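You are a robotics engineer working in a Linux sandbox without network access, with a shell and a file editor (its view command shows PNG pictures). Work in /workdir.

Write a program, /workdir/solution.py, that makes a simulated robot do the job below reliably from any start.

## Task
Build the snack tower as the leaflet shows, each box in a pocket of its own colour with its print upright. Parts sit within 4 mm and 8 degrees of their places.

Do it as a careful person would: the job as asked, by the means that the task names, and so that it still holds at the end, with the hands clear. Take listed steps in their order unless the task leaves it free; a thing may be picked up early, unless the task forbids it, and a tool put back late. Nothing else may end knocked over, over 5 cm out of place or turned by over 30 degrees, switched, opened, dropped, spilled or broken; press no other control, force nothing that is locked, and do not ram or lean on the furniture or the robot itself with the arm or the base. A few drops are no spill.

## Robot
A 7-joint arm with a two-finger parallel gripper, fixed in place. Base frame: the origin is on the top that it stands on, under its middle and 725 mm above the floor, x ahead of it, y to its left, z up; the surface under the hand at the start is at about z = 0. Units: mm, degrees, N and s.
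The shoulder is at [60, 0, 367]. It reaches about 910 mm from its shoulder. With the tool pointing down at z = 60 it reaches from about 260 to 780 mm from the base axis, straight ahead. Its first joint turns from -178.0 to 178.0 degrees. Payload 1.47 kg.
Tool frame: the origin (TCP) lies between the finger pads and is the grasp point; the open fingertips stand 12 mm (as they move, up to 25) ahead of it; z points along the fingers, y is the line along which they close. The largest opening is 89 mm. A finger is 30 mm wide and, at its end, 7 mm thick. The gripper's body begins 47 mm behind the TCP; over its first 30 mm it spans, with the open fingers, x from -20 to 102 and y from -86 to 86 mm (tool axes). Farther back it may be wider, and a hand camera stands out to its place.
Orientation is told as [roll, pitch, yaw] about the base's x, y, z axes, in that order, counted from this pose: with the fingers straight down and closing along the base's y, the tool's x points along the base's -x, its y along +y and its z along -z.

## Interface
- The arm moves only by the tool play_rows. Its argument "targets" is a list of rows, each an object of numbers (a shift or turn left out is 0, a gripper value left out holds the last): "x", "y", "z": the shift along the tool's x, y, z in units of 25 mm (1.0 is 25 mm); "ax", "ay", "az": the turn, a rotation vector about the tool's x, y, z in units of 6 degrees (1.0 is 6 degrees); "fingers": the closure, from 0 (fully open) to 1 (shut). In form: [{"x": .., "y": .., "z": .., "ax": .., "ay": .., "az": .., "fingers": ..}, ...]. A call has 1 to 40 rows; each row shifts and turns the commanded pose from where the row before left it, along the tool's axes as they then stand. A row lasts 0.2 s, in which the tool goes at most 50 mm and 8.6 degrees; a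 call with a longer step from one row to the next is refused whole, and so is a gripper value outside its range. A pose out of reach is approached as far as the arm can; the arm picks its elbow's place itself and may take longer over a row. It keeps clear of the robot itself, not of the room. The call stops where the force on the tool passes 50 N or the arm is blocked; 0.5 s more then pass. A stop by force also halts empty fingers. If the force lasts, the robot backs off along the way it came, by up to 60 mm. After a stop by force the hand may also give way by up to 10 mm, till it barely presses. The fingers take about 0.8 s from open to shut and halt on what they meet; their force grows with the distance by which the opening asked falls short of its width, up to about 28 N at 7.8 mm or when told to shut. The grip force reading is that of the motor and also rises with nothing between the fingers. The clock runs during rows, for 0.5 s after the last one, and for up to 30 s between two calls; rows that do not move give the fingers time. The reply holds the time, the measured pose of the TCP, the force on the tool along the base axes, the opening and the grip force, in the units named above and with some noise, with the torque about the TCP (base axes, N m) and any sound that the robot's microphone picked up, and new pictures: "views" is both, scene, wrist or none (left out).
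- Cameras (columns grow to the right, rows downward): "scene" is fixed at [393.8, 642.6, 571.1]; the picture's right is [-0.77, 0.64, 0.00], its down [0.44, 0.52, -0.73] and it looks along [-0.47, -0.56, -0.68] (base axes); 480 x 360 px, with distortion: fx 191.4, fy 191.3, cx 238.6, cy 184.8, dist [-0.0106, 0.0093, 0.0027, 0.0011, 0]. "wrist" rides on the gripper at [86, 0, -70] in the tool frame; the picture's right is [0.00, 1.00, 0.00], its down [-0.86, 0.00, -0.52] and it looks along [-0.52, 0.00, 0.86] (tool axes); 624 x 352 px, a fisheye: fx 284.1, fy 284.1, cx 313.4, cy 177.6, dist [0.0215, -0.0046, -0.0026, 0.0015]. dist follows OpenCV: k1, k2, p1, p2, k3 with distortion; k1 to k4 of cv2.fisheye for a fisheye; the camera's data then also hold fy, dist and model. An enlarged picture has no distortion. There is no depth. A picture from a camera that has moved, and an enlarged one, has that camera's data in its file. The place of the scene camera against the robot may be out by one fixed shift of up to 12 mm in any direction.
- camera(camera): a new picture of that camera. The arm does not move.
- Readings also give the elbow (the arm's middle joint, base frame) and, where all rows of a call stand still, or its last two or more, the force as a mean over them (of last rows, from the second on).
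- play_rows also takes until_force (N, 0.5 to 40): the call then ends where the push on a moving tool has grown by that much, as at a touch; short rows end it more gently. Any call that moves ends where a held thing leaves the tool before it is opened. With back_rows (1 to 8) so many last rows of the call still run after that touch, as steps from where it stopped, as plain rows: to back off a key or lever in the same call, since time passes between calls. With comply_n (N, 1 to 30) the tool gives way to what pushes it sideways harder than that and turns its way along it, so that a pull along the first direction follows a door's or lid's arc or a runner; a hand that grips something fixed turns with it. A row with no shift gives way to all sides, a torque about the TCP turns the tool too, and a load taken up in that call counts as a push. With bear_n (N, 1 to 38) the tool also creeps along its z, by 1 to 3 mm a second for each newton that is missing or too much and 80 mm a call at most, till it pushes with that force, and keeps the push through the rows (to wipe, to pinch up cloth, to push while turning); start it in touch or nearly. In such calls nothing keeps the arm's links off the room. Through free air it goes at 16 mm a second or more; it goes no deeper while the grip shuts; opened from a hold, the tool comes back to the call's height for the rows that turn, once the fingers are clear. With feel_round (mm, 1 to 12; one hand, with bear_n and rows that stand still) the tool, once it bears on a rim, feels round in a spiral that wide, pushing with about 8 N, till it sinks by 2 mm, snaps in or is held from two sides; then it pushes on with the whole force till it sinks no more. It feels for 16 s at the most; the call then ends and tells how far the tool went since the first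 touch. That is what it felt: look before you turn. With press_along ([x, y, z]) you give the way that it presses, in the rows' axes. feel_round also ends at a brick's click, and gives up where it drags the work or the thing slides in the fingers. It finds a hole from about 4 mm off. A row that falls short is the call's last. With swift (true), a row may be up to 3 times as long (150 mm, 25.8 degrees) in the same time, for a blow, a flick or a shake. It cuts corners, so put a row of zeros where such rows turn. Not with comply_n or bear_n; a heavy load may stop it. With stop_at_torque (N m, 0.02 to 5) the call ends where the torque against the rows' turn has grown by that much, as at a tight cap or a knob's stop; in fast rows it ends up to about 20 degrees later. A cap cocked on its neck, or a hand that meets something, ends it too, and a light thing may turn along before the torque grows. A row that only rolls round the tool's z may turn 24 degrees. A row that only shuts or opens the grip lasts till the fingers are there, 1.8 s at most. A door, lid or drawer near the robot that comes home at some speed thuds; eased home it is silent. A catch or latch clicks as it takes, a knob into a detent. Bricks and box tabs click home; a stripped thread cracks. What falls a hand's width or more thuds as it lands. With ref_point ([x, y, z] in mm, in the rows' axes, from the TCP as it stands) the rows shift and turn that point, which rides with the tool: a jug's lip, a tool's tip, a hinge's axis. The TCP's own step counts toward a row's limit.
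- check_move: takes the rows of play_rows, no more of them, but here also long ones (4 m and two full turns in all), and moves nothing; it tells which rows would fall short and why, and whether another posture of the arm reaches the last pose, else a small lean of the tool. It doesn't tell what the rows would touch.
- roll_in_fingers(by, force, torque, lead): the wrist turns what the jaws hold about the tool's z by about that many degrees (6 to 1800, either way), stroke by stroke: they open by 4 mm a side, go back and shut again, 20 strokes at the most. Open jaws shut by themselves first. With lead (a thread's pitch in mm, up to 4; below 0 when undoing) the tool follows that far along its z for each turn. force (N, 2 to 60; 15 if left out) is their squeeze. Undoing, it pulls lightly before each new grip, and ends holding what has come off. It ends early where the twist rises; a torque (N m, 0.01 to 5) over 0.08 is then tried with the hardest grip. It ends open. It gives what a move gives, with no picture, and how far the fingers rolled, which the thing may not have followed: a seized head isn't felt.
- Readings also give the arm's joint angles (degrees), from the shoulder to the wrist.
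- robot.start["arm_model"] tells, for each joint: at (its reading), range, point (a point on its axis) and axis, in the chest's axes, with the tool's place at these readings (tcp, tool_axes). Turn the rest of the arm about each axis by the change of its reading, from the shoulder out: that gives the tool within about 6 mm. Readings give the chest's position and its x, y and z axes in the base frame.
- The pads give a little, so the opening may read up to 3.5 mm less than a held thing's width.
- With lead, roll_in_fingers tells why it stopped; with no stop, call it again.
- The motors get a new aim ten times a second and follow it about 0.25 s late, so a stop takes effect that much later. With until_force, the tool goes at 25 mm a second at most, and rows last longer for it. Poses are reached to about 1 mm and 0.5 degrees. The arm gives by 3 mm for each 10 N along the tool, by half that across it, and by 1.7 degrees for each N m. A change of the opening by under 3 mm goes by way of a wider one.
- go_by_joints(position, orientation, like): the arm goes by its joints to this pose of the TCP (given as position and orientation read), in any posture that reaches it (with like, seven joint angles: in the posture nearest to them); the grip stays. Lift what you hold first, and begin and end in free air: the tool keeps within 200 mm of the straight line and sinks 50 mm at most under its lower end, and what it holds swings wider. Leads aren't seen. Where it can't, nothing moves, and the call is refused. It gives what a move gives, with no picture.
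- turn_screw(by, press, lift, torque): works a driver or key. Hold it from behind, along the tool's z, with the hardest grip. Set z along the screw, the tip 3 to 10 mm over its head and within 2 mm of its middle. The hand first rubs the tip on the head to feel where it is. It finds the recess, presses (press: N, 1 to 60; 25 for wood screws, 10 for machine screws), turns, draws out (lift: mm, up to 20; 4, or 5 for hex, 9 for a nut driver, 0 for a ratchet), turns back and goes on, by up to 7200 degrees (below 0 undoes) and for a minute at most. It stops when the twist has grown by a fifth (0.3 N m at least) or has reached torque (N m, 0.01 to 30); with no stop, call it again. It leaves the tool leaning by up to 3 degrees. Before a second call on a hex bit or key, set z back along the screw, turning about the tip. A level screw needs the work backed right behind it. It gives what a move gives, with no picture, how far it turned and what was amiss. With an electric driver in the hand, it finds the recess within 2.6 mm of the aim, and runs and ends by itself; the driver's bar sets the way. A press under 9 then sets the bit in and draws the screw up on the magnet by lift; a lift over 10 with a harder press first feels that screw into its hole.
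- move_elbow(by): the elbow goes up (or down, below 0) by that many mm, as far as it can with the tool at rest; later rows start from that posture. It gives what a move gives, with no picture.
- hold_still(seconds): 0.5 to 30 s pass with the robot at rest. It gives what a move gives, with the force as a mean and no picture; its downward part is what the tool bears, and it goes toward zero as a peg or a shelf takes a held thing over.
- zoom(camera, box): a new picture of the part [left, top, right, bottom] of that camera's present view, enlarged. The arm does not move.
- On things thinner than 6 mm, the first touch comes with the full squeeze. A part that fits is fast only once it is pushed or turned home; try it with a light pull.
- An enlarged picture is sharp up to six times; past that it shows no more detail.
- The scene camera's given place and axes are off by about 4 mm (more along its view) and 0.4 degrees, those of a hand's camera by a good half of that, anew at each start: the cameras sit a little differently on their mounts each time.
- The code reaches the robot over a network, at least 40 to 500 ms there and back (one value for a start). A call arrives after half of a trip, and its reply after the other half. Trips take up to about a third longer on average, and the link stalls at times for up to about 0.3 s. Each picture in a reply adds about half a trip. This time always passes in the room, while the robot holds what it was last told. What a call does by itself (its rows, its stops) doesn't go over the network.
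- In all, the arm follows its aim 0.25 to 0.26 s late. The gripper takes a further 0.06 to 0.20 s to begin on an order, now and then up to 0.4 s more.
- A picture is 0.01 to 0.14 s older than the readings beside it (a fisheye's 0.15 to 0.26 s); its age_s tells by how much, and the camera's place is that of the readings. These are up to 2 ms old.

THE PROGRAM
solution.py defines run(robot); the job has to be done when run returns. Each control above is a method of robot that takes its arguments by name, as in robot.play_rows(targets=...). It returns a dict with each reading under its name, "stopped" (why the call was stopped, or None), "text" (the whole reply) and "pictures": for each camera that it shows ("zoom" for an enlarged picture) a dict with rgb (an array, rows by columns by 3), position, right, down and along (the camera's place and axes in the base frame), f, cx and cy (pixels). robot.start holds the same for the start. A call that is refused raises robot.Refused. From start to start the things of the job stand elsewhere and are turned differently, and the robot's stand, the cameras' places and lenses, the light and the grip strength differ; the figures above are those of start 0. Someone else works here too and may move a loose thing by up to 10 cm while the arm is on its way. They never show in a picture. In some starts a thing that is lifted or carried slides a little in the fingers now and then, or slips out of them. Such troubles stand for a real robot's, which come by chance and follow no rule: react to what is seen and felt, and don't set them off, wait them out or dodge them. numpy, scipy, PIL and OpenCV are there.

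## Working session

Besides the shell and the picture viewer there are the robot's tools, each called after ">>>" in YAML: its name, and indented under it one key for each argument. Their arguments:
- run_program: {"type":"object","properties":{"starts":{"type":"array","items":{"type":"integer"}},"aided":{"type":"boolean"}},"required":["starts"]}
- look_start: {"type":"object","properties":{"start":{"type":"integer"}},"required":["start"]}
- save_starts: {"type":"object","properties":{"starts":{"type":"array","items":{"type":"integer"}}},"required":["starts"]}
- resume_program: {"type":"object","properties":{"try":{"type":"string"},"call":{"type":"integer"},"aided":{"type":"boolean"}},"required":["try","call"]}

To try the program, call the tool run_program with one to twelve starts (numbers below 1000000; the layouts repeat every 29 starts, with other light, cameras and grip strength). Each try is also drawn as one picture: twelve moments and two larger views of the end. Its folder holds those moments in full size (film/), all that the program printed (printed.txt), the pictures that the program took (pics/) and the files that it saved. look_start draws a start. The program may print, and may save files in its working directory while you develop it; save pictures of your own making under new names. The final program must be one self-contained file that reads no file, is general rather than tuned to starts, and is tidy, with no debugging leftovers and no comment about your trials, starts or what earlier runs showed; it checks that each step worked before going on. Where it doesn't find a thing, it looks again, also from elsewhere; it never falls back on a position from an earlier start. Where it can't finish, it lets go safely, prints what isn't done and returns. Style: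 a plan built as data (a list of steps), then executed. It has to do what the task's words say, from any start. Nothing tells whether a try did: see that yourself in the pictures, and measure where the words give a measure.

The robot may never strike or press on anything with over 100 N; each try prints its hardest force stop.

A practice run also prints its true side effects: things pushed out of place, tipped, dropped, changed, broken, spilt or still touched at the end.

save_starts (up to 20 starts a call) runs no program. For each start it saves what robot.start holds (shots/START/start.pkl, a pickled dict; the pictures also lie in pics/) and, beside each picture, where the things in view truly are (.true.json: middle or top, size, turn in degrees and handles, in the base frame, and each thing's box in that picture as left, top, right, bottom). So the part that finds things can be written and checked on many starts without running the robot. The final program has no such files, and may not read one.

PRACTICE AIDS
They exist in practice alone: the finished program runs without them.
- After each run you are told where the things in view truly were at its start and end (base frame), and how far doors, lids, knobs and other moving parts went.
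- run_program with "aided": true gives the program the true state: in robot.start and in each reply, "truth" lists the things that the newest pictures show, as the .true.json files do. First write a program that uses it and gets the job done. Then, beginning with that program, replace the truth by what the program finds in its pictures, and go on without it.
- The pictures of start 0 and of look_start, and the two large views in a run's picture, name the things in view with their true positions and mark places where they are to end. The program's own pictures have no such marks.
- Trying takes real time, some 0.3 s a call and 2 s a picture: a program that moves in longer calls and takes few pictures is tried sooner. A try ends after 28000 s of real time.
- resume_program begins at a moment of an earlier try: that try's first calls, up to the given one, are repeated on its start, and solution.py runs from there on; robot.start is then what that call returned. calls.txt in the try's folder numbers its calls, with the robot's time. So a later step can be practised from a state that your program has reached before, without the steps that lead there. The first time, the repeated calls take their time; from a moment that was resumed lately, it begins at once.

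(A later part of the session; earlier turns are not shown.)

```bash
cd /workdir; cat src/p9_build.py
```

```text
# ---------------------------------------------------------------- the job

# seats: where the parts go, in the frame of their carrier; depth: how far they slide in.
Step = namedtuple("Step", "text kind carrier seats depth")

PLAN = [
    Step("centre post into the base", POST, BASE, [shift(z=BASE_FLOOR)], 18),
    Step("red boxes into the red pockets", RED_BOX, BASE, [at @ shift(z=BASE_FLOOR) for at in BASE_POCKETS[0::2]], 22),
    Step("blue boxes into the blue pockets", BLUE_BOX, BASE, [at @ shift(z=BASE_FLOOR) for at in BASE_POCKETS[1::2]], 22),
    Step("upper tier onto the post", TIER, POST, [shift(z=SHOULDER)], 16),
    Step("green boxes into the green pockets", GREEN_BOX, TIER, [at @ shift(z=TIER_FLOOR) for at in TIER_POCKETS], 16),
    Step("flower into the tier's hub", FLOWER, TIER, [shift(z=STEM_SEAT)], 58 - STEM_SEAT),
]

SURVEY = [(-130, 480), (170, 480), (130, 160), (130, -160), (170, -480), (-130, -480), (-150, -130)]     # table's frame
SQUEEZE = 12.0         # the fingers are told to close this much further than a thing is wide
MISHAPS = 10           # in one step, before it is given up


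class Builder:
    def __init__(self, robot):
        self.arm = Arm(robot)
        self.eyes = Eyes(self.arm)
        self.world = self.planner = None
        self.held = None          # the thing in the fingers,
        self.hold = None          # its pose in the tool's frame,
        self.held_width = None    # and its width there
        self.taken_at = None      # the tool's pose when it took that thing
        self.spurned = []         # grasps that have come to nothing since a part last went in

    # ------------------------------------------------------------ keeping the picture of the table true

    def airspace(self):
        """What the arm keeps clear of on its way; while things are missing, that is all the room they might take."""
        solids, missing = self.world.obstacles(self.held), self.world.missing()
        if missing:
            solids.append(block(HAND, *2 * TABLE_HALF, 0, 290 if LEAFLET in missing else 112, self.world.table))
        return solids

    def view_of(self, target, distance, cost_of=FROM_ABOVE, span=None, through=()):
        """A list with one picture of the target, or none if the camera can't get there."""
        screens = self.world.solids(*through) + STAND + COLUMN if through else STAND + COLUMN
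        if not self.eyes.go_to_see(target, self.airspace(), distance, cost_of, screens):
            return []
        return [self.eyes.shoot(target, span) if span else self.eyes.shoot()]

    def find_the_table(self):
        self.arm.fingers(OPEN)
        self.arm.line(shift(z=max(0, 390 - self.arm.pose[2, 3])) @ self.arm.pose)
        unknown = [block(HAND, 4000, 4000, -100, 290), cylinder(HAND, 3000, 0, 1500, shift(60), bore=900)]
        views = []
        for bearing in sorted((-75, -15, 45, 100), key=lambda b: -b * np.sign(self.arm.q[0])):
            if self.eyes.go_to_see((shift(60) @ turn("z", bearing) @ shift(400))[:3, 3], unknown, 540, FROM_ABOVE):
                views.append(self.eyes.shoot())
        if not views:
            raise Trouble("the table can't be seen")
        self.world = World(find_table(views))
        self.planner = Planner(self.arm, self.world)
        self.eyes.lens.gains = white_balance(views, self.world.table)
        return views

    def survey(self, bearing=None):
        """Pictures of the whole table, from above or leaning toward a bearing."""
        price = FROM_ABOVE if bearing is None else looking(-way_up(bearing, 30))
        return [view for x, y in SURVEY for view in self.view_of((self.world.table @ shift(x, y))[:3, 3], 480, price)]

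    def calibrate(self, views):
        """Finds how the camera sits on the hand, from views all round the base."""
        base = self.world.all_of(BASE)[0]
        close = []
        for bearing, slant, roll in ((0, 0, 0), (90, 36, 90), (180, 45, 180), (270, 36, 270)):
            price = looking(-way_up(yaw_of(self.world.table) + bearing, slant), turn("z", roll)[:3, 0])
            close += self.view_of(base.middle, 290, price, 130)
        for reach in (8, 4, 2):
            fit(base, views + close, self.world.scenery(base), reach=reach, lens=self.eyes.lens)
        leaflet = self.world.all_of(LEAFLET)[0]
        fit(leaflet, views + close, self.world.scenery(leaflet), reach=10)
        return close

    def get_to_know_the_table(self):
        views = self.find_the_table()
        for bearing in (None, 0, 180):
            views += self.survey(bearing)
            for kind in (LEAFLET, BASE):
                if kind in self.world.missing():
                    self.world.discover(kind, views)
            if not {LEAFLET, BASE} & set(self.world.missing()):
                self.world.discover_all(views + self.calibrate(views))
                return
        raise Trouble("the base or the leaflet can't be found")

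    def take_stock(self, views, **where):
        """Drops what the views show to be gone, and looks for all that is missing."""
        for thing in list(self.world.things):
            if thing in self.world.things and thing.kind not in FIXTURES:
                if sum(self.world.is_gone(thing, view) for view in views) >= min(2, len(views)):
                    self.world.forget(thing)
        for base in self.world.all_of(BASE):
            self.world.track(base, views)
        for heights in ((4,), (4, 35, 95)):
            for step in PLAN:
                if step.carrier is BASE and BASE in self.world.missing():
                    self.world.discover(BASE, views, **where)
                self.find_seated(step, views)
            self.world.discover_all(views, heights=heights, **where)

    def find_seated(self, step, views):
        """Notes missing parts that turn out to sit in the step's seats."""
        for seat in self.free_seats(step):
            if step.kind in self.world.missing():
                search = Search(step.kind, views, self.world.scenery())
                sighting = max((search.judge(seat @ turn("z", yaw), trust(2, 3)) for yaw in (0, 30)[:1 + (step.kind is FLOWER)]),
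                               key=lambda s: s.share)
                if sighting.share > 0.68 and sighting.purity > -0.6 and self.sits(sighting.thing, seat):
                    self.note_seated(sighting.thing, seat, self.world.all_of(step.carrier)[0])
                    self.world.things.append(sighting.thing)

    def search_near(self, point):
        """Looks round a point from three sides, and then all over the table if things are still missing."""
        self.arm.fingers(OPEN)
        point = point * (1, 1, 0)
        views = [view for bearing in (60, 180, 300)
                 for view in self.view_of(point, 400, looking(-way_up(yaw_of(self.world.table) + bearing, 30)))]
        if views:
            self.take_stock(views, frame=shift(*point), half=(260, 260))

    def search_everywhere(self, kind):
        """Looks over the table, each time from elsewhere, till a missing thing of this kind is found."""
        self.arm.fingers(OPEN)
        views, before = [], len(self.world.all_of(kind))
        for bearing in (None, 0, 120, 240):
            views = views[-len(SURVEY):] + self.survey(bearing)
            self.take_stock(views)
            if len(self.world.all_of(kind)) > before or kind not in self.world.missing():
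                return
        raise Trouble(f"a {kind.name} can't be found")

    def lost(self, thing, why):
        place = thing.middle
        self.world.forget(thing)
        return Missing(f"the {thing.kind.name} {why}", place)

    def confirm(self, thing, view):
        """Brings the thing's pose up to date, if the view shows it."""
        found = self.world.track(thing, [view])
        if found is False or (found is None and self.world.is_gone(thing, view)):
            raise self.lost(thing, "isn't where it was")

    def examine(self, thing):
        """Looks closely at a loose thing, to know just how it lies and which end is up."""
        last_way = None
        for _ in range(3):
            def price(ways, _):
                cost = 1.5 * np.arccos(-ways[:, 2])
                if thing.kind in BOXES:
                    cost += 8 * np.maximum(0.55 - np.abs(ways @ thing.pose[:3, 1]), 0)
                return cost if last_way is None else cost + 12 * np.maximum(ways @ last_way - 0.8, 0)
            views = self.view_of(thing.middle, 240, price, thing.kind.half.max() + 45, through=[thing])
            if not views:
                break
            if not self.world.study(thing, views[0]):
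                raise self.lost(thing, "isn't where it was")
            side = self.world.print_side(thing) if thing.kind in BOXES else 1
            if side < 0:
                thing.pose = end_for_end(thing.kind, thing.pose)
            if abs(side) > 0.06 and (last_way is not None or tilt_of(thing.pose) < 1):
                return
            last_way = views[0].pose[:3, 2]

    # ------------------------------------------------------------ seats

    def free_seats(self, step):
        taken = [thing.pose[:3, 3] for thing in self.world.all_of(step.kind) if thing.carrier]
        seats = [carrier.pose @ seat for carrier in self.world.all_of(step.carrier) for seat in step.seats
                 if carrier.carrier or carrier.kind is BASE]
        return [seat for seat in seats if all(norm(seat[:3, 3] - place) > 15 for place in taken)]

    @staticmethod
    def sits(thing, seat):
        centre = shift(z=thing.kind.half[2])
        twin = nearest_twin(thing.kind, seat, thing.pose)
        if thing.kind is FLOWER:
            return norm(thing.middle - (seat @ centre)[:3, 3]) < 4 and tilt_of(thing.pose) < 7
        return within(thing.pose @ centre, twin @ centre, 3.5, 7)

    @staticmethod
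    def note_seated(thing, seat, carrier):
        """The thing stands level in its seat, a little toward where it was seen."""
        aside = (thing.middle - seat[:3, 3])[:2] / 2
        thing.pose, thing.carrier, thing.leans = shift(*aside) @ nearest_twin(thing.kind, seat, thing.pose), carrier, False

    def seat_goals(self, step, thing):
        """The free seats that no stray thing lies across."""
        strays = [solid for other in self.world.things if other is not thing and not other.carrier
                  and other.kind is not BASE for solid in other.solids]
        seats = [seat for seat in self.free_seats(step)
                 if clearance(strays, carry(seat, hull_of(step.kind))[None], np.zeros(1))[0] > 1]
        return [(twin, 0) for seat in seats for twin in twins(step.kind, seat)]

    # ------------------------------------------------------------ handling

    def go(self, goal, why, **options):
        self.arm.line(goal, **options)
        if self.arm.reply["stopped"] or not within(self.arm.pose, goal, 15, 6):
            raise Trouble(f"{why}: {self.arm.reply['stopped'] or 'the arm fell short'}")

    def take(self, thing, move):
        arm, planned = self.arm, thing.pose @ move.entry
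        arm.fingers(gape(move.width))
        arm.travel(self.airspace(), move.to_take)
        self.confirm(thing, self.eyes.shoot())
        goal, away = thing.pose @ move.entry, arm.aim
        if not within(goal, planned, 5, 10) or hand_gaps(self.world.obstacles(thing), goal[None], arm.opening)[0] < TIGHT / 2:
            thing.views = []
            raise Trouble(f"the {thing.kind.name} has shifted")
        arm.settle(goal @ shift(z=-apart(goal, arm.pose)[0]))
        if not arm.line(goal @ inverse(arm.pose) @ arm.aim, pitch=5, until_force=5):
            arm.line(away)
            raise self.lost(thing, "was touched too early")
        arm.settle(goal)
        arm.fingers(move.width - SQUEEZE)
        if not -6 < arm.width - move.width < 4:
            arm.fingers(gape(max(arm.width, move.width)))
            arm.line(away)
            raise self.lost(thing, "wasn't gripped well")
        self.held, self.hold, self.held_width = thing, inverse(arm.pose) @ goal @ inverse(move.grasp), move.width
        self.taken_at, arm.opening, thing.views, thing.carrier = arm.pose, move.width, [], None
        self.lift()

    def load(self):
        return carry(self.hold, hull_of(self.held.kind))

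    def lift(self):
        up = self.planner.way_out(self.arm.q, UP, 30, self.world.obstacles(self.held), self.held_width, self.load())
        rise = 40 if up is None else self.arm.chain.forward(up[None])[0][0, 2, 3] - self.arm.pose[2, 3]
        self.go(shift(z=rise) @ self.arm.aim, "lifting", pitch=15)
        self.check_grip()

    def check_grip(self):
        """Notes where the held thing is now, or that it has left the fingers."""
        thing = self.held
        thing.pose = self.arm.pose @ self.hold
        if self.arm.width < self.held_width - SQUEEZE + 2:
            self.held = None
            raise self.lost(thing, "slipped out")

    def measure_hold(self, view):
        """Finds how the thing lies in the fingers."""
        self.check_grip()
        thing, scenery = self.held, self.world.scenery(self.held)
        downs = np.array([UP, self.arm.pose[:3, :3] @ self.taken_at[2, :3]])     # it may have slid along either
        spread = np.linalg.inv(trust((1.2, 0.7, 1.2), (1.5, 1.2 + 2 * norm(downs[0] - downs[1]), 2), self.arm.pose))
        spread[:3, :3] += 8 * downs.T @ downs
        trial = Thing(thing.kind, thing.pose)
        share, _ = fit(trial, [view], scenery, np.linalg.inv(spread), reach=5)
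        if share < 0.75:
            for slide, swing, tip in product((0, 8, 16), (0, -12, 12, -24, 24), (0, -9, 9)):
                slipped = shift(z=10) @ turn("y", swing) @ turn("x", tip) @ shift(z=-10) @ self.hold
                other = Thing(thing.kind, shift(z=-slide) @ self.arm.pose @ slipped)
                other_share, _ = fit(other, [view], scenery, trust((4, 0.7, 4), (3, 6, 3), self.arm.pose), reach=6)
                if other_share > share + 0.08:
                    trial, share = other, other_share
        if share < 0.35:
            raise Trouble(f"the {thing.kind.name} can't be made out in the fingers")
        thing.pose, self.hold = trial.pose, inverse(self.arm.pose) @ trial.pose

    def follow_tower(self, step, view):
        """Brings the base and the step's carrier up to date."""
        for kind in dict.fromkeys((BASE, step.carrier)):
            self.confirm(self.world.all_of(kind)[0], view)

    def hold_over(self, goal_of, height, step=None):
        """Brings the held thing over its goal by sight, and returns the tool's pose that would set it there."""
        for _ in range(3):
            view = self.eyes.shoot()
            self.measure_hold(view)
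            if step:
                self.follow_tower(step, view)
            tool = goal_of() @ inverse(self.hold)
            if hand_gaps(self.world.obstacles(self.held), tool[None], self.held_width + SPARE / 2)[0] < 0:
                raise Trouble("the hand has no room, as the part lies in it")
            rise = self.arm.pose[2, 3] - tool[2, 3]
            level = shift(z=max(rise, height)) @ tool
            settled = rise < height + 12 and within(level, self.arm.pose, 3, 2.5)
            if rise > height + 12:
                self.go(level, "lining up", pitch=15)
                self.go(shift(z=height + 6) @ tool, "lowering", pitch=10, until_force=5)
            else:
                self.go(shift(z=height) @ tool, "lining up", pitch=10)
            if settled:
                break
        self.arm.settle(shift(z=height) @ tool)
        return tool

    def lower(self, tool, force=3):
        """Lowers the held thing gently till it touches; returns how far short of that pose of the tool it stopped."""
        self.arm.line(shift(z=tool[2, 3] - self.arm.pose[2, 3] - 3.5) @ self.arm.aim, pitch=2, until_force=force)
        self.check_grip()
        return self.arm.pose[2, 3] - tool[2, 3]

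    def push_home(self, tool, depth):
        """Lowers the held thing into a seat of this depth, by feel if it meets the rim; tells whether it is down."""
        short = self.lower(tool)
        if short > depth - 7:
            self.arm.feel_round(4, 8)
            short = self.arm.pose[2, 3] - tool[2, 3]
        if 1.5 < short <= depth - 7:
            short = self.lower(tool, 10)
        return short < 4

    def let_go(self):
        arm, thing = self.arm, self.held
        thing.pose, self.held = arm.pose @ self.hold, None
        arm.fingers(gape(self.held_width))
        back = self.planner.way_out(arm.q, -arm.pose[:3, 2], 50, self.world.obstacles(thing), arm.opening, left=thing.solids)
        distance = 60 if back is None else apart(arm.chain.forward(back[None])[0][0], arm.pose)[0]
        self.go(arm.aim @ shift(z=-distance), "drawing back", pitch=12)

    def insert(self, step, goal):
        """Puts the held thing into its seat, and looks whether it sits there."""
        thing, carrier = self.held, self.world.all_of(step.carrier)[0]
        seat = inverse(carrier.pose) @ goal
        for _ in range(3):
            tool = self.hold_over(lambda: carrier.pose @ seat, step.depth + 5, step)
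            if self.push_home(tool, step.depth):
                break
            self.go(shift(z=step.depth + 10 + tool[2, 3] - self.arm.pose[2, 3]) @ self.arm.aim, "backing out", pitch=10)
        else:
            raise Trouble(f"the {thing.kind.name} doesn't go in")
        self.let_go()
        view = self.eyes.shoot()
        self.follow_tower(step, view)
        thing.pose = carrier.pose @ seat
        if self.world.track(thing, [view], trust((1.5, 1.5, 1), 2)) is False or not self.sits(thing, carrier.pose @ seat):
            raise self.lost(thing, "doesn't seem to sit right")
        self.note_seated(thing, carrier.pose @ seat, carrier)

    def set_down(self, goal):
        thing = self.held
        self.lower(self.hold_over(lambda: goal, 8))
        self.let_go()
        thing.pose, thing.leans = self.world.laid_down(thing), False

    def put_away(self):
        """Frees the hand: sets what it holds on a free place, or else lowers it where it is."""
        thing = self.held
        try:
            self.lift()
            grasp = Grasps(*[inverse(self.hold)[None]] * 2, np.array([self.held_width]), np.zeros(1))
            goals = sum(self.planner.asides(thing), [])
            move = self.planner.cheapest(thing, grasp, goals, widely=True) if goals else None
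            if move:
                self.arm.travel(self.airspace(), move.to_set, self.load())
                self.set_down(move.goal)
        except Missing:
            raise
        except Trouble as trouble:
            print(f"  {trouble}")
        if self.held:
            self.check_grip()
            self.arm.line(shift(z=-lowest(thing.solids) - 3) @ self.arm.aim, pitch=4, until_force=3)
            self.let_go()
            raise self.lost(thing, "had to be let go")

    # ------------------------------------------------------------ the steps

    def next_part(self, step):
        """A stray thing that lies on the tower, else the step's loose part that is easiest to get at."""
        base = self.world.all_of(BASE)[0]
        loose = [thing for thing in self.world.things if thing.kind in GRIPS and not thing.carrier]
        on_tower = [thing for thing in loose if norm((thing.middle - base.middle)[:2]) < 95]
        parts = on_tower or [thing for thing in loose if thing.kind is step.kind]
        return min(parts, key=lambda thing: (thing.failures, tilt_of(thing.pose) > 20, -self.room_round(thing)), default=None)

    def room_round(self, thing):
        others = [solid for other in self.world.things if other is not thing and other.kind in GRIPS for solid in other.solids]
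        return clearance(others, thing.middle[None, None], np.zeros(1), 100)[0]

    def move(self, thing, step=None):
        """Puts the thing into a seat of the step if that can be done, else where it is better placed."""
        thing.failures += 1
        self.examine(thing)
        seats = self.seat_goals(step, thing) if step else []
        move = self.planner.transfer(thing, [seats] + self.planner.asides(thing), self.spurned)
        if move is None:
            raise Trouble(f"the {thing.kind.name} can't be taken")
        self.spurned.append(move.entry)
        self.take(thing, move)
        self.arm.travel(self.airspace(), move.to_set, self.load())
        if any(move.goal is seat for seat, _ in seats):
            self.insert(step, move.goal)
            self.spurned = []
        else:
            self.set_down(move.goal)
            thing.failures = 0
            self.spurned.pop()

    def advance(self, step):
        """Gets one move further with the step."""
        if BASE in self.world.missing():
            return self.search_everywhere(BASE)
        thing = self.next_part(step)
        if thing is None:
            return self.search_everywhere(step.kind)
        self.move(thing, step if thing.kind is step.kind else None)
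        if not self.unfinished():
            self.look_over_tower()

    def hemmed_in(self):
        """The parts that the tower, as it grows, would keep the hand from."""
        poses, tower, found = {BASE: self.world.all_of(BASE)[0].pose}, [], []
        for step in PLAN:
            for seat in step.seats:
                poses[step.kind] = poses[step.carrier] @ seat
                tower += placed(step.kind.solids, poses[step.kind])
            later = Planner(self.arm, self.world, tower)
            for thing in self.world.all_of(step.kind):
                if norm(thing.middle - poses[BASE][:3, 3]) < 330 and later.transfer(thing, later.asides(thing)) is None:
                    if self.planner.transfer(thing, self.planner.asides(thing)):
                        found.append(thing)
        return found

    def attempt(self, action, *details):
        """Does the action; after trouble, gets the hand free and the picture of the table true again."""
        try:
            action(*details)
        except Trouble as trouble:
            self.recover(trouble)

    def recover(self, trouble):
        for _ in range(3):
            print(f"  {trouble}")
            try:
                if self.held:
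                    self.put_away()
                if isinstance(trouble, Missing):
                    self.search_near(trouble.place)
                return
            except Trouble as further:
                trouble = further

    def look_over_tower(self):
        """Looks at the tower from three sides; parts that have left their seats count as loose again."""
        self.arm.fingers(OPEN)
        middle = self.world.all_of(BASE)[0].middle + 70 * UP
        views = [view for bearing in (70, 180, 290)
                 for view in self.view_of(middle, 340, looking(-way_up(yaw_of(self.world.table) + bearing, 50)), 160)]
        if views:
            self.take_stock(views)

    def unfinished(self):
        return [step for step in PLAN if sum(bool(thing.carrier) for thing in self.world.all_of(step.kind)) < len(step.seats)]

    def build(self):
        """Works on the first unfinished step till none is left or one has failed too often."""
        for thing in self.hemmed_in():
            if thing in self.world.things:
                self.attempt(self.move, thing)
        turns_left = {step.text: 2 * len(step.seats) + MISHAPS for step in PLAN}
        while self.unfinished():
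            step = self.unfinished()[0]
            turns_left[step.text] -= 1
            if turns_left[step.text] < 0:
                return
            self.attempt(self.advance, step)


class Missing(Trouble):
    """A thing isn't where it should be."""

    def __init__(self, text, place):
        super().__init__(text)
        self.place = place


def run(robot):
    builder = Builder(robot)
    try:
        builder.get_to_know_the_table()
    except Trouble as trouble:
        print(f"Nothing is built: {trouble}.")
        return
    builder.build()
    for step in PLAN:
        print(("NOT DONE: " if any(step is left for left in builder.unfinished()) else "done: ") + step.text)
```

>>> run_program:
  starts: [1,2,3,4,5,6,7,8,14,16,17,19]
  aided: true

```text
start 1: the program ran to its end; ended at 933 s after 487 calls; force stops 0; side effects: none; picture: runs/012_start1/film.png
truly, at the start (base frame, mm): tower base middle [274.0, -348.0, 19.0], turned -80.0 degrees; centre post middle [354.0, -70.0, 58.0], turned 79.0 degrees; red wafer box middle [172.0, -210.0, 9.0], turned 140.0 degrees; blue wafer box middle [256.0, 34.0, 48.0], turned -130.0 degrees; red wafer box middle [237.0, -109.0, 48.0], turned -132.0 degrees; blue wafer box middle [569.0, 146.0, 40.0], turned 27.0 degrees; red wafer box middle [406.0, -101.0, 48.0], turned 65.0 degrees; blue wafer box middle [595.0, 49.0, 40.0], turned 81.0 degrees; red wafer box middle [533.0, -69.0, 40.0], turned 116.0 degrees; blue wafer box middle [378.0, 198.0, 40.0], turned 73.0 degrees; green mint box middle [456.0, -350.0, 28.0], turned -87.0 degrees; green mint box middle [147.0, -540.0, 18.0], turned -77.0 degrees; green mint box middle [413.0, -554.0, 36.0], turned 20.0 degrees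; green mint box middle [344.0, -589.0, 36.0], turned 165.0 degrees; upper tier middle [430.0, -749.0, 37.0], turned -123.0 degrees; flower topper middle [114.0, -554.0, 35.0], turned 137.0 degrees
truly, at the end (base frame, mm): tower base middle [274.0, -348.0, 19.0], turned -80.0 degrees; centre post middle [274.0, -349.0, 62.0], turned 10.0 degrees; red wafer box middle [340.0, -336.0, 52.0], turned 100.0 degrees; blue wafer box middle [235.0, -404.0, 52.0], turned 145.0 degrees; red wafer box middle [261.0, -282.0, 52.0], turned -169.0 degrees; blue wafer box middle [217.0, -311.0, 52.0], turned 55.0 degrees; red wafer box middle [207.0, -360.0, 52.0], turned -79.0 degrees; blue wafer box middle [329.0, -387.0, 52.0], turned -124.0 degrees; red wafer box middle [286.0, -416.0, 52.0], turned 12.0 degrees; blue wafer box middle [312.0, -292.0, 52.0], turned 145.0 degrees; green mint box middle [284.0, -400.0, 132.0], turned -170.0 degrees; green mint box middle [265.0, -299.0, 132.0], turned 10.0 degrees; green mint box middle [224.0, -358.0, 132.0], turned 100.0 degrees; green mint box middle [325.0, -339.0, 132.0], turned -79.0 degrees; upper tier middle [274.0, -349.0, 125.0], turned 10.0 degrees; flower topper middle [274.0, -349.0, 167.0], turned 70.0 degrees

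start 2: the program ran to its end; ended at 673 s after 447 calls; force stops 0; side effects: none; picture: runs/012_start2/film.png
truly, at the start (base frame, mm): tower base middle [308.0, -320.0, 19.0], turned -90.0 degrees; centre post middle [348.0, 73.0, 58.0], turned -136.0 degrees; red wafer box middle [332.0, -116.0, 48.0], turned -69.0 degrees; blue wafer box middle [445.0, 168.0, 40.0], turned 21.0 degrees; red wafer box middle [258.0, -175.0, 40.0], turned 171.0 degrees; blue wafer box middle [330.0, -178.0, 40.0], turned -155.0 degrees; red wafer box middle [259.0, -101.0, 48.0], turned -146.0 degrees; blue wafer box middle [517.0, -36.0, 40.0], turned 85.0 degrees; red wafer box middle [442.0, -194.0, 40.0], turned -71.0 degrees; blue wafer box middle [481.0, 30.0, 40.0], turned 78.0 degrees; green mint box middle [173.0, -407.0, 28.0], turned -109.0 degrees; green mint box middle [148.0, -726.0, 9.0], turned -100.0 degrees; green mint box middle [348.0, -627.0, 36.0], turned -155.0 degrees; green mint box middle [432.0, -463.0, 28.0], turned -124.0 degrees; upper tier middle [334.0, -784.0, 37.0], turned 61.0 degrees; flower topper middle [249.0, -467.0, 35.0], turned 102.0 degrees
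truly, at the end (base frame, mm): tower base middle [308.0, -320.0, 19.0], turned -90.0 degrees; centre post middle [308.0, -320.0, 62.0], turned -180.0 degrees; red wafer box middle [308.0, -388.0, 52.0], turned -1.0 degrees; blue wafer box middle [259.0, -368.0, 52.0], turned -44.0 degrees; blue wafer box middle [355.0, -272.0, 52.0], turned 136.0 degrees; red wafer box middle [309.0, -251.0, 52.0], turned 180.0 degrees; blue wafer box middle [356.0, -368.0, 52.0], turned -134.0 degrees; red wafer box middle [377.0, -320.0, 52.0], turned 90.0 degrees; blue wafer box middle [260.0, -272.0, 52.0], turned 44.0 degrees; green mint box middle [258.0, -321.0, 132.0], turned -90.0 degrees; green mint box middle [309.0, -270.0, 132.0], turned 0.0 degrees; green mint box middle [360.0, -321.0, 132.0], turned 91.0 degrees; green mint box middle [309.0, -372.0, 132.0], turned 179.0 degrees; upper tier middle [308.0, -320.0, 125.0], turned -90.0 degrees; flower topper middle [308.0, -320.0, 167.0], turned 150.0 degrees; tier board middle [328.0, -654.0, 16.0], turned -98.0 degrees

start 3: the program ran to its end; ended at 1612 s after 799 calls; force stops 0; side effects: none; picture: runs/012_start3/film.png
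truly, at the start (base frame, mm): tower base middle [431.0, -20.0, 19.0], turned -49.0 degrees; centre post middle [484.0, 154.0, 50.0], turned -151.0 degrees; red wafer box middle [239.0, 102.0, 48.0], turned -50.0 degrees; blue wafer box middle [261.0, 217.0, 48.0], turned 156.0 degrees; red wafer box middle [422.0, 157.0, 9.0], turned 79.0 degrees; blue wafer box middle [393.0, 296.0, 9.0], turned 169.0 degrees; red wafer box middle [355.0, 334.0, 40.0], turned 122.0 degrees; blue wafer box middle [283.0, 396.0, 9.0], turned -54.0 degrees; red wafer box middle [283.0, 45.0, 40.0], turned -55.0 degrees; blue wafer box middle [43.0, 297.0, 40.0], turned -100.0 degrees; green mint box middle [562.0, -122.0, 28.0], turned -169.0 degrees; green mint box middle [466.0, -285.0, 28.0], turned 141.0 degrees; green mint box middle [296.0, -132.0, 28.0], turned -122.0 degrees; green mint box middle [601.0, -504.0, 28.0], turned -84.0 degrees; upper tier middle [801.0, -299.0, 37.0], turned 126.0 degrees; flower topper middle [657.0, -371.0, 43.0], turned 142.0 degrees
truly, at the end (base frame, mm): tower base middle [439.0, 5.0, 19.0], turned -54.0 degrees; centre post middle [439.0, 4.0, 62.0], turned -144.0 degrees; red wafer box middle [493.0, 45.0, 52.0], turned -54.0 degrees; blue wafer box middle [449.0, 72.0, 52.0], turned -10.0 degrees; red wafer box middle [399.0, 59.0, 52.0], turned 35.0 degrees; blue wafer box middle [372.0, 15.0, 52.0], turned -97.0 degrees; red wafer box middle [479.0, -51.0, 52.0], turned -144.0 degrees; blue wafer box middle [506.0, -6.0, 52.0], turned 82.0 degrees; red wafer box middle [385.0, -35.0, 52.0], turned -54.0 degrees; blue wafer box middle [427.0, -62.0, 52.0], turned 170.0 degrees; green mint box middle [411.0, 45.0, 132.0],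 turned 36.0 degrees; green mint box middle [481.0, 33.0, 132.0], turned 126.0 degrees; green mint box middle [399.0, -25.0, 132.0], turned -54.0 degrees; green mint box middle [470.0, -37.0, 132.0], turned -146.0 degrees; upper tier middle [440.0, 4.0, 125.0], turned -54.0 degrees; flower topper middle [440.0, 4.0, 167.0], turned -54.0 degrees

start 4: the program ran to its end; ended at 864 s after 472 calls; force stops 0; side effects: none; picture: runs/012_start4/film.png
truly, at the start (base frame, mm): tower base middle [336.0, -323.0, 19.0], turned -7.0 degrees; centre post middle [133.0, -307.0, 50.0], turned 103.0 degrees; red wafer box middle [403.0, 164.0, 40.0], turned 140.0 degrees; blue wafer box middle [402.0, -124.0, 48.0], turned 170.0 degrees; red wafer box middle [169.0, 163.0, 40.0], turned -177.0 degrees; blue wafer box middle [131.0, -390.0, 40.0], turned -64.0 degrees; red wafer box middle [427.0, 46.0, 48.0], turned 104.0 degrees; blue wafer box middle [370.0, 191.0, 9.0], turned -29.0 degrees; red wafer box middle [350.0, -173.0, 40.0], turned -54.0 degrees; blue wafer box middle [257.0, 83.0, 48.0], turned -60.0 degrees; green mint box middle [194.0, -398.0, 28.0], turned 113.0 degrees; green mint box middle [109.0, -600.0, 28.0], turned 101.0 degrees; green mint box middle [69.0, -462.0, 28.0], turned 90.0 degrees; green mint box middle [150.0, -452.0, 28.0], turned 18.0 degrees; upper tier middle [401.0, -715.0, 37.0], turned 134.0 degrees; flower topper middle [452.0, -501.0, 35.0], turned -178.0 degrees
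truly, at the end (base frame, mm): tower base middle [336.0, -323.0, 19.0], turned -6.0 degrees; centre post middle [336.0, -323.0, 62.0], turned 174.0 degrees; red wafer box middle [329.0, -391.0, 52.0], turned 174.0 degrees; blue wafer box middle [283.0, -365.0, 52.0], turned 130.0 degrees; blue wafer box middle [389.0, -282.0, 52.0], turned -51.0 degrees; blue wafer box middle [378.0, -376.0, 52.0], turned -141.0 degrees; red wafer box middle [404.0, -330.0, 52.0], turned -96.0 degrees; green mint box middle [286.0, -316.0, 132.0], turned 84.0 degrees; green mint box middle [387.0, -329.0, 132.0], turned -96.0 degrees; green mint box middle [330.0, -374.0, 132.0], turned -8.0 degrees; green mint box middle [343.0, -273.0, 132.0], turned -7.0 degrees; upper tier middle [336.0, -323.0, 125.0], turned -97.0 degrees; flower topper middle [336.0, -322.0, 167.0], turned -67.0 degrees; tier board middle [298.0, -635.0, 16.0], turned -90.0 degrees; snack tower leaflet middle [597.0, -301.0, 133.0], turned -89.0 degrees

start 5: the program ran to its end; ended at 731 s after 376 calls; force stops 1, the hardest at 61 N; side effects: none; picture: runs/012_start5/film.png
truly, at the start (base frame, mm): tower base middle [323.0, -280.0, 19.0], turned 79.0 degrees; centre post middle [452.0, -73.0, 50.0], turned 13.0 degrees; red wafer box middle [466.0, 99.0, 40.0], turned -1.0 degrees; blue wafer box middle [335.0, 101.0, 48.0], turned 2.0 degrees; red wafer box middle [379.0, -126.0, 40.0], turned 37.0 degrees; blue wafer box middle [344.0, 48.0, 48.0], turned -149.0 degrees; red wafer box middle [479.0, 198.0, 9.0], turned 109.0 degrees; blue wafer box middle [589.0, 1.0, 40.0], turned 16.0 degrees; red wafer box middle [283.0, 232.0, 9.0], turned -12.0 degrees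; blue wafer box middle [254.0, -80.0, 48.0], turned 4.0 degrees; green mint box middle [139.0, -285.0, 28.0], turned -99.0 degrees; green mint box middle [87.0, -343.0, 28.0], turned -95.0 degrees; green mint box middle [78.0, -290.0, 28.0], turned 85.0 degrees; green mint box middle [136.0, -565.0, 18.0], turned -177.0 degrees; upper tier middle [438.0, -618.0, 37.0], turned -64.0 degrees; flower topper middle [158.0, -727.0, 35.0], turned -112.0 degrees
truly, at the end (base frame, mm): tower base middle [323.0, -280.0, 19.0], turned 79.0 degrees; centre post middle [323.0, -280.0, 62.0], turned 79.0 degrees; red wafer box middle [390.0, -292.0, 52.0], turned -101.0 degrees; blue wafer box middle [675.0, 171.0, 9.0], turned -178.0 degrees; red wafer box middle [309.0, -347.0, 52.0], turned -11.0 degrees; blue wafer box middle [379.0, -241.0, 52.0], turned 124.0 degrees; red wafer box middle [335.0, -214.0, 52.0], turned -11.0 degrees; blue wafer box middle [528.0, -101.0, 12.0], turned -112.0 degrees; red wafer box middle [256.0, -268.0, 52.0], turned -101.0 degrees; blue wafer box middle [267.0, -318.0, 52.0], turned -56.0 degrees; green mint box middle [139.0, -285.0, 28.0], turned -99.0 degrees; green mint box middle [87.0, -343.0, 28.0], turned -95.0 degrees; green mint box middle [78.0, -290.0, 28.0], turned 85.0 degrees; green mint box middle [136.0, -565.0, 18.0], turned -177.0 degrees; upper tier middle [438.0, -618.0, 37.0], turned -64.0 degrees; flower topper middle [158.0, -727.0, 35.0], turned -112.0 degrees
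NOT DONE: blue boxes i
NOT DONE: upper tier o
NOT DONE: green boxes 
NOT DONE: flower into

start 6: the program ran to its end; ended at 930 s after 512 calls; force stops 0; side effects: none; picture: runs/012_start6/film.png
truly, at the start (base frame, mm): tower base middle [423.0, 64.0, 19.0], turned -43.0 degrees; centre post middle [246.0, 549.0, 50.0], turned -29.0 degrees; red wafer box middle [215.0, 117.0, 40.0], turned -53.0 degrees; blue wafer box middle [209.0, 392.0, 48.0], turned -78.0 degrees; red wafer box middle [56.0, 316.0, 48.0], turned 141.0 degrees; blue wafer box middle [159.0, 306.0, 48.0], turned -69.0 degrees; red wafer box middle [345.0, 370.0, 20.0], turned -134.0 degrees; blue wafer box middle [168.0, 225.0, 48.0], turned 79.0 degrees; red wafer box middle [288.0, 180.0, 40.0], turned -166.0 degrees; blue wafer box middle [367.0, 239.0, 9.0], turned 49.0 degrees; green mint box middle [301.0, -38.0, 28.0], turned 87.0 degrees; green mint box middle [366.0, -146.0, 28.0], turned 14.0 degrees; green mint box middle [614.0, -331.0, 36.0], turned -81.0 degrees; upper tier middle [697.0, -198.0, 37.0], turned -135.0 degrees; flower topper middle [502.0, -145.0, 43.0], turned 93.0 degrees; snack tower leaflet middle [567.0, 270.0, 133.0], turned -43.0 degrees
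truly, at the end (base frame, mm): tower base middle [424.0, 65.0, 19.0], turned -43.0 degrees; centre post middle [425.0, 65.0, 62.0], turned -43.0 degrees; red wafer box middle [471.0, 115.0, 52.0], turned -43.0 degrees; blue wafer box middle [492.0, 68.0, 52.0], turned -88.0 degrees; red wafer box middle [374.0, 111.0, 52.0], turned 46.0 degrees; blue wafer box middle [421.0, 133.0, 52.0], turned -178.0 degrees; red wafer box middle [475.0, 18.0, 52.0], turned 46.0 degrees; blue wafer box middle [426.0, -3.0, 52.0], turned 2.0 degrees; red wafer box middle [378.0, 15.0, 52.0], turned 136.0 degrees; blue wafer box middle [357.0, 61.0, 52.0], turned -89.0 degrees; green mint box middle [391.0, 27.0, 132.0], turned 137.0 degrees; green mint box middle [387.0, 99.0, 132.0], turned 48.0 degrees; green mint box middle [459.0, 102.0, 132.0], turned 138.0 degrees; green mint box middle [463.0, 31.0, 132.0], turned 47.0 degrees; upper tier middle [425.0, 65.0, 125.0], turned -43.0 degrees; flower topper middle [425.0, 64.0, 167.0], turned -102.0 degrees
solution.py:1909: UserWarning: Gimbal lock detected. Setting third angle to zero since it is not possible to uniquely determine all angles.
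  self.arm.travel(self.airspace(), move.to_set, self.load())

start 7: the program ran to its end; ended at 1391 s after 593 calls; force stops 0; side effects: none; picture: runs/012_start7/film.png
truly, at the start (base frame, mm): tower base middle [475.0, 21.0, 19.0], turned -46.0 degrees; centre post middle [24.0, 265.0, 50.0], turned -4.0 degrees; red wafer box middle [267.0, 192.0, 48.0], turned 154.0 degrees; blue wafer box middle [190.0, 469.0, 40.0], turned -123.0 degrees; red wafer box middle [260.0, 316.0, 48.0], turned 80.0 degrees; blue wafer box middle [336.0, 360.0, 40.0], turned -168.0 degrees; red wafer box middle [378.0, 284.0, 40.0], turned 64.0 degrees; blue wafer box middle [379.0, 125.0, 40.0], turned -99.0 degrees; red wafer box middle [286.0, 42.0, 40.0], turned 64.0 degrees; blue wafer box middle [439.0, 223.0, 40.0], turned 138.0 degrees; green mint box middle [614.0, -440.0, 28.0], turned 126.0 degrees; green mint box middle [465.0, -363.0, 28.0], turned -15.0 degrees; green mint box middle [679.0, -15.0, 9.0], turned -146.0 degrees; green mint box middle [672.0, -435.0, 28.0], turned 166.0 degrees; upper tier middle [769.0, -283.0, 37.0], turned 63.0 degrees; flower topper middle [319.0, -200.0, 35.0], turned -110.0 degrees
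truly, at the end (base frame, mm): tower base middle [475.0, 22.0, 19.0], turned -46.0 degrees; blue wafer box middle [544.0, 21.0, 52.0], turned -91.0 degrees; red wafer box middle [522.0, -28.0, 52.0], turned -138.0 degrees; blue wafer box middle [478.0, 91.0, 52.0], turned 178.0 degrees; red wafer box middle [525.0, 68.0, 52.0], turned -46.0 degrees; blue wafer box middle [408.0, 24.0, 52.0], turned -92.0 degrees; red wafer box middle [428.0, 71.0, 52.0], turned 42.0 degrees; green mint box middle [441.0, 58.0, 132.0], turned 45.0 degrees; green mint box middle [514.0, 57.0, 132.0], turned 134.0 degrees; green mint box middle [429.0, -337.0, 9.0], turned -133.0 degrees; green mint box middle [512.0, -15.0, 132.0], turned 44.0 degrees; upper tier middle [476.0, 22.0, 125.0], turned -46.0 degrees; flower topper middle [319.0, -200.0, 35.0], turned -110.0 degrees; snack tower leaflet middle [645.0, 193.0, 133.0], turned -45.0 degrees; tier board middle [670.0, -217.0, 16.0], turned -42.0 degrees
NOT DONE: centre post 
NOT DONE: red boxes in
NOT DONE: blue boxes i
NOT DONE: upper tier o
NOT DONE: green boxes 
NOT DONE: flower into

start 8: the program ran to its end; ended at 756 s after 488 calls; force stops 0; side effects: none; picture: runs/012_start8/film.png
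truly, at the start (base frame, mm): tower base middle [305.0, -375.0, 19.0], turned 92.0 degrees; centre post middle [267.0, -57.0, 58.0], turned 105.0 degrees; red wafer box middle [370.0, 188.0, 40.0], turned 65.0 degrees; blue wafer box middle [261.0, 119.0, 48.0], turned -7.0 degrees; red wafer box middle [484.0, -48.0, 20.0], turned 141.0 degrees; blue wafer box middle [452.0, -197.0, 40.0], turned 77.0 degrees; red wafer box middle [290.0, 188.0, 40.0], turned 93.0 degrees; blue wafer box middle [255.0, 19.0, 48.0], turned 103.0 degrees; red wafer box middle [281.0, -209.0, 40.0], turned -134.0 degrees; blue wafer box middle [197.0, -193.0, 40.0], turned -92.0 degrees; green mint box middle [462.0, -410.0, 28.0], turned 94.0 degrees; green mint box middle [164.0, -354.0, 28.0], turned 91.0 degrees; green mint box middle [60.0, -657.0, 28.0], turned 105.0 degrees; green mint box middle [82.0, -506.0, 28.0], turned 147.0 degrees; upper tier middle [400.0, -759.0, 37.0], turned -74.0 degrees; flower topper middle [91.0, -434.0, 35.0], turned -48.0 degrees
truly, at the end (base frame, mm): tower base middle [305.0, -375.0, 19.0], turned 92.0 degrees; red wafer box middle [238.0, -378.0, 52.0], turned 91.0 degrees; blue wafer box middle [356.0, -421.0, 52.0], turned -134.0 degrees; red wafer box middle [374.0, -372.0, 52.0], turned 92.0 degrees; blue wafer box middle [352.0, -326.0, 52.0], turned -43.0 degrees; red wafer box middle [309.0, -443.0, 52.0], turned 2.0 degrees; blue wafer box middle [259.0, -426.0, 52.0], turned 139.0 degrees; red wafer box middle [303.0, -307.0, 52.0], turned 2.0 degrees; blue wafer box middle [256.0, -329.0, 52.0], turned -134.0 degrees; green mint box middle [357.0, -374.0, 132.0], turned -88.0 degrees; green mint box middle [303.0,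 -325.0, 132.0], turned -178.0 degrees; green mint box middle [307.0, -427.0, 132.0], turned 1.0 degrees; green mint box middle [255.0, -376.0, 132.0], turned 92.0 degrees; upper tier middle [305.0, -375.0, 125.0], turned -178.0 degrees; flower topper middle [306.0, -375.0, 167.0], turned -29.0 degrees; tier board middle [320.0, -662.0, 16.0], turned -86.0 degrees

start 14: the program ran to its end; ended at 1076 s after 574 calls; force stops 1, the hardest at 50 N; side effects: none; picture: runs/012_start14/film.png
truly, at the start (base frame, mm): tower base middle [515.0, -150.0, 19.0], turned -45.0 degrees; centre post middle [195.0, 255.0, 50.0], turned -35.0 degrees; red wafer box middle [176.0, 117.0, 48.0], turned 134.0 degrees; blue wafer box middle [470.0, 168.0, 40.0], turned 81.0 degrees; red wafer box middle [363.0, -192.0, 40.0], turned 97.0 degrees; blue wafer box middle [265.0, 19.0, 48.0], turned 125.0 degrees; red wafer box middle [508.0, 82.0, 40.0], turned 158.0 degrees; blue wafer box middle [458.0, -19.0, 40.0], turned -107.0 degrees; red wafer box middle [563.0, 11.0, 40.0], turned 166.0 degrees; blue wafer box middle [271.0, 110.0, 48.0], turned 180.0 degrees; green mint box middle [534.0, -325.0, 28.0], turned -32.0 degrees; green mint box middle [854.0, -164.0, 28.0], turned 46.0 degrees; green mint box middle [661.0, -209.0, 28.0], turned -98.0 degrees; green mint box middle [573.0, -459.0, 9.0], turned -23.0 degrees; upper tier middle [783.0, -402.0, 37.0], turned 65.0 degrees; flower topper middle [567.0, -554.0, 35.0], turned 61.0 degrees
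truly, at the end (base frame, mm): tower base middle [513.0, -153.0, 19.0], turned -48.0 degrees; centre post middle [513.0, -152.0, 62.0], turned -138.0 degrees; red wafer box middle [462.0, -197.0, 52.0], turned 132.0 degrees; blue wafer box middle [286.0, 396.0, 40.0], turned 90.0 degrees; red wafer box middle [468.0, -101.0, 52.0], turned 42.0 degrees; blue wafer box middle [446.0, -148.0, 52.0], turned 86.0 degrees; red wafer box middle [294.0, -415.0, 40.0], turned 30.0 degrees; blue wafer box middle [581.0, -156.0, 52.0], turned 87.0 degrees; red wafer box middle [558.0, -203.0, 52.0], turned 41.0 degrees; blue wafer box middle [509.0, -221.0, 52.0], turned 176.0 degrees; green mint box middle [534.0, -325.0, 28.0], turned -32.0 degrees; green mint box middle [396.0, -318.0, 28.0], turned 90.0 degrees; green mint box middle [661.0, -209.0, 28.0], turned -98.0 degrees; green mint box middle [573.0, -459.0, 9.0], turned -23.0 degrees; upper tier middle [457.0, 322.0, 29.0], turned -120.0 degrees; flower topper middle [567.0, -554.0, 35.0], turned 61.0 degrees
NOT DONE: centre post 
NOT DONE: red boxes in
NOT DONE: blue boxes i
NOT DONE: upper tier o
NOT DONE: green boxes 
NOT DONE: flower into

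start 16: the program ran to its end; ended at 992 s after 568 calls; force stops 0; side effects: none; picture: runs/012_start16/film.png
truly, at the start (base frame, mm): tower base middle [456.0, -11.0, 19.0], turned -46.0 degrees; centre post middle [386.0, 243.0, 50.0], turned 34.0 degrees; red wafer box middle [29.0, 291.0, 9.0], turned -149.0 degrees; blue wafer box middle [236.0, 488.0, 40.0], turned 80.0 degrees; red wafer box middle [383.0, 299.0, 9.0], turned -64.0 degrees; blue wafer box middle [368.0, 121.0, 40.0], turned -117.0 degrees; red wafer box middle [290.0, 98.0, 48.0], turned -134.0 degrees; blue wafer box middle [289.0, 17.0, 40.0], turned -40.0 degrees; red wafer box middle [369.0, 395.0, 40.0], turned 121.0 degrees; blue wafer box middle [466.0, 171.0, 40.0], turned -24.0 degrees; green mint box middle [495.0, -314.0, 28.0], turned 144.0 degrees; green mint box middle [311.0, -96.0, 28.0], turned -21.0 degrees; green mint box middle [790.0, -412.0, 28.0], turned -143.0 degrees; green mint box middle [644.0, -442.0, 28.0], turned -131.0 degrees; upper tier middle [754.0, -158.0, 37.0], turned -24.0 degrees; flower topper middle [264.0, -183.0, 35.0], turned 75.0 degrees
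truly, at the end (base frame, mm): tower base middle [457.0, -13.0, 19.0], turned -46.0 degrees; centre post middle [457.0, -13.0, 62.0], turned -46.0 degrees; blue wafer box middle [524.0, -14.0, 52.0], turned -90.0 degrees; red wafer box middle [506.0, 35.0, 52.0], turned 134.0 degrees; blue wafer box middle [388.0, -12.0, 52.0], turned -92.0 degrees; red wafer box middle [408.0, 36.0, 52.0], turned -135.0 degrees; blue wafer box middle [458.0, 54.0, 52.0], turned 0.0 degrees; red wafer box middle [503.0, -62.0, 52.0], turned 45.0 degrees; blue wafer box middle [456.0, -81.0, 52.0], turned -180.0 degrees; green mint box middle [492.0, 22.0, 132.0], turned 134.0 degrees; green mint box middle [421.0, 23.0, 132.0], turned 44.0 degrees; green mint box middle [492.0, -49.0, 132.0], turned 44.0 degrees; green mint box middle [420.0, -48.0, 132.0], turned 133.0 degrees; upper tier middle [456.0, -13.0, 125.0], turned 134.0 degrees; flower topper middle [457.0, -13.0, 167.0], turned -76.0 degrees; tier board middle [654.0, -193.0, 16.0], turned -45.0 degrees

start 17: the program ran to its end; ended at 729 s after 485 calls; force stops 0; side effects: none; picture: runs/012_start17/film.png
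truly, at the start (base frame, mm): tower base middle [213.0, -284.0, 19.0], turned -2.0 degrees; centre post middle [281.0, 229.0, 50.0], turned -67.0 degrees; red wafer box middle [562.0, 9.0, 40.0], turned 95.0 degrees; blue wafer box middle [474.0, -14.0, 40.0], turned -116.0 degrees; red wafer box middle [426.0, 43.0, 48.0], turned 30.0 degrees; blue wafer box middle [306.0, -165.0, 20.0], turned 90.0 degrees; red wafer box middle [493.0, 59.0, 40.0], turned -65.0 degrees; blue wafer box middle [469.0, 190.0, 40.0], turned 6.0 degrees; red wafer box middle [461.0, -247.0, 40.0], turned -81.0 degrees; blue wafer box middle [172.0, -144.0, 40.0], turned 46.0 degrees; green mint box middle [246.0, -496.0, 36.0], turned 120.0 degrees; green mint box middle [195.0, -768.0, 28.0], turned 15.0 degrees; green mint box middle [86.0, -578.0, 28.0], turned -30.0 degrees; green mint box middle [294.0, -494.0, 36.0], turned 88.0 degrees; upper tier middle [367.0, -648.0, 37.0], turned 39.0 degrees; flower topper middle [363.0, -452.0, 43.0], turned -42.0 degrees
truly, at the end (base frame, mm): tower base middle [211.0, -281.0, 19.0], turned -3.0 degrees; centre post middle [211.0, -281.0, 62.0], turned 177.0 degrees; red wafer box middle [279.0, -284.0, 52.0], turned 88.0 degrees; blue wafer box middle [160.0, -326.0, 52.0], turned -47.0 degrees; blue wafer box middle [165.0, -230.0, 52.0], turned -138.0 degrees; red wafer box middle [215.0, -214.0, 52.0], turned 177.0 degrees; blue wafer box middle [257.0, -332.0, 52.0], turned -138.0 degrees; red wafer box middle [208.0, -349.0, 52.0], turned -4.0 degrees; blue wafer box middle [262.0, -235.0, 52.0], turned -47.0 degrees; green mint box middle [262.0, -284.0, 132.0], turned -93.0 degrees; green mint box middle [160.0, -280.0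, 132.0], turned -93.0 degrees; green mint box middle [209.0, -333.0, 132.0], turned 175.0 degrees; green mint box middle [214.0, -231.0, 132.0], turned -3.0 degrees; upper tier middle [211.0, -282.0, 125.0], turned -93.0 degrees; flower topper middle [212.0, -282.0, 167.0], turned -33.0 degrees; tier board middle [298.0, -585.0, 16.0], turned -90.0 degrees
solution.py:1909: UserWarning: Gimbal lock detected. Setting third angle to zero since it is not possible to uniquely determine all angles.
  self.arm.travel(self.airspace(), move.to_set, self.load())

start 19: the program ran to its end; ended at 1270 s after 587 calls; force stops 0; side effects: none; picture: runs/012_start19/film.png
truly, at the start (base frame, mm): tower base middle [360.0, 279.0, 19.0], turned 92.0 degrees; centre post middle [-161.0, 487.0, 50.0], turned -65.0 degrees; red wafer box middle [68.0, 485.0, 9.0], turned 36.0 degrees; blue wafer box middle [32.0, 423.0, 48.0], turned -143.0 degrees; red wafer box middle [-12.0, 504.0, 40.0], turned 105.0 degrees; blue wafer box middle [273.0, 145.0, 40.0], turned -177.0 degrees; red wafer box middle [387.0, 116.0, 40.0], turned -32.0 degrees; blue wafer box middle [-106.0, 483.0, 9.0], turned 18.0 degrees; red wafer box middle [-184.0, 265.0, 40.0], turned -109.0 degrees; blue wafer box middle [180.0, 406.0, 40.0], turned -125.0 degrees; green mint box middle [423.0, 443.0, 28.0], turned 68.0 degrees; green mint box middle [565.0, 92.0, 28.0], turned -115.0 degrees; green mint box middle [860.0, 257.0, 28.0], turned -113.0 degrees; green mint box middle [642.0, 73.0, 28.0], turned 4.0 degrees; upper tier middle [703.0, 389.0, 37.0], turned -20.0 degrees; flower topper middle [570.0, 206.0, 43.0], turned -169.0 degrees
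truly, at the end (base frame, mm): tower base middle [352.0, 280.0, 19.0], turned 92.0 degrees; centre post middle [352.0, 281.0, 62.0], turned 2.0 degrees; blue wafer box middle [402.0, 235.0, 52.0], turned 47.0 degrees; red wafer box middle [420.0, 283.0, 52.0], turned 92.0 degrees; red wafer box middle [355.0, 212.0, 52.0], turned 2.0 degrees; blue wafer box middle [398.0, 330.0, 52.0], turned -42.0 degrees; red wafer box middle [349.0, 349.0, 52.0], turned -178.0 degrees; blue wafer box middle [302.0, 327.0, 52.0], turned -134.0 degrees; green mint box middle [403.0, 283.0, 132.0], turned -88.0 degrees; green mint box middle [302.0, 279.0, 132.0], turned 92.0 degrees; green mint box middle [351.0, 331.0, 132.0], turned 2.0 degrees; green mint box middle [353.0, 231.0, 132.0], turned 2.0 degrees; upper tier middle [352.0, 281.0, 125.0], turned -178.0 degrees; flower topper middle [352.0, 280.0, 167.0], turned -117.0 degrees; tier board middle [635.0, 298.0, 16.0], turned 0.0 degrees; snack tower leaflet middle [304.0, 595.0, 133.0], turned 1.0 degrees
```

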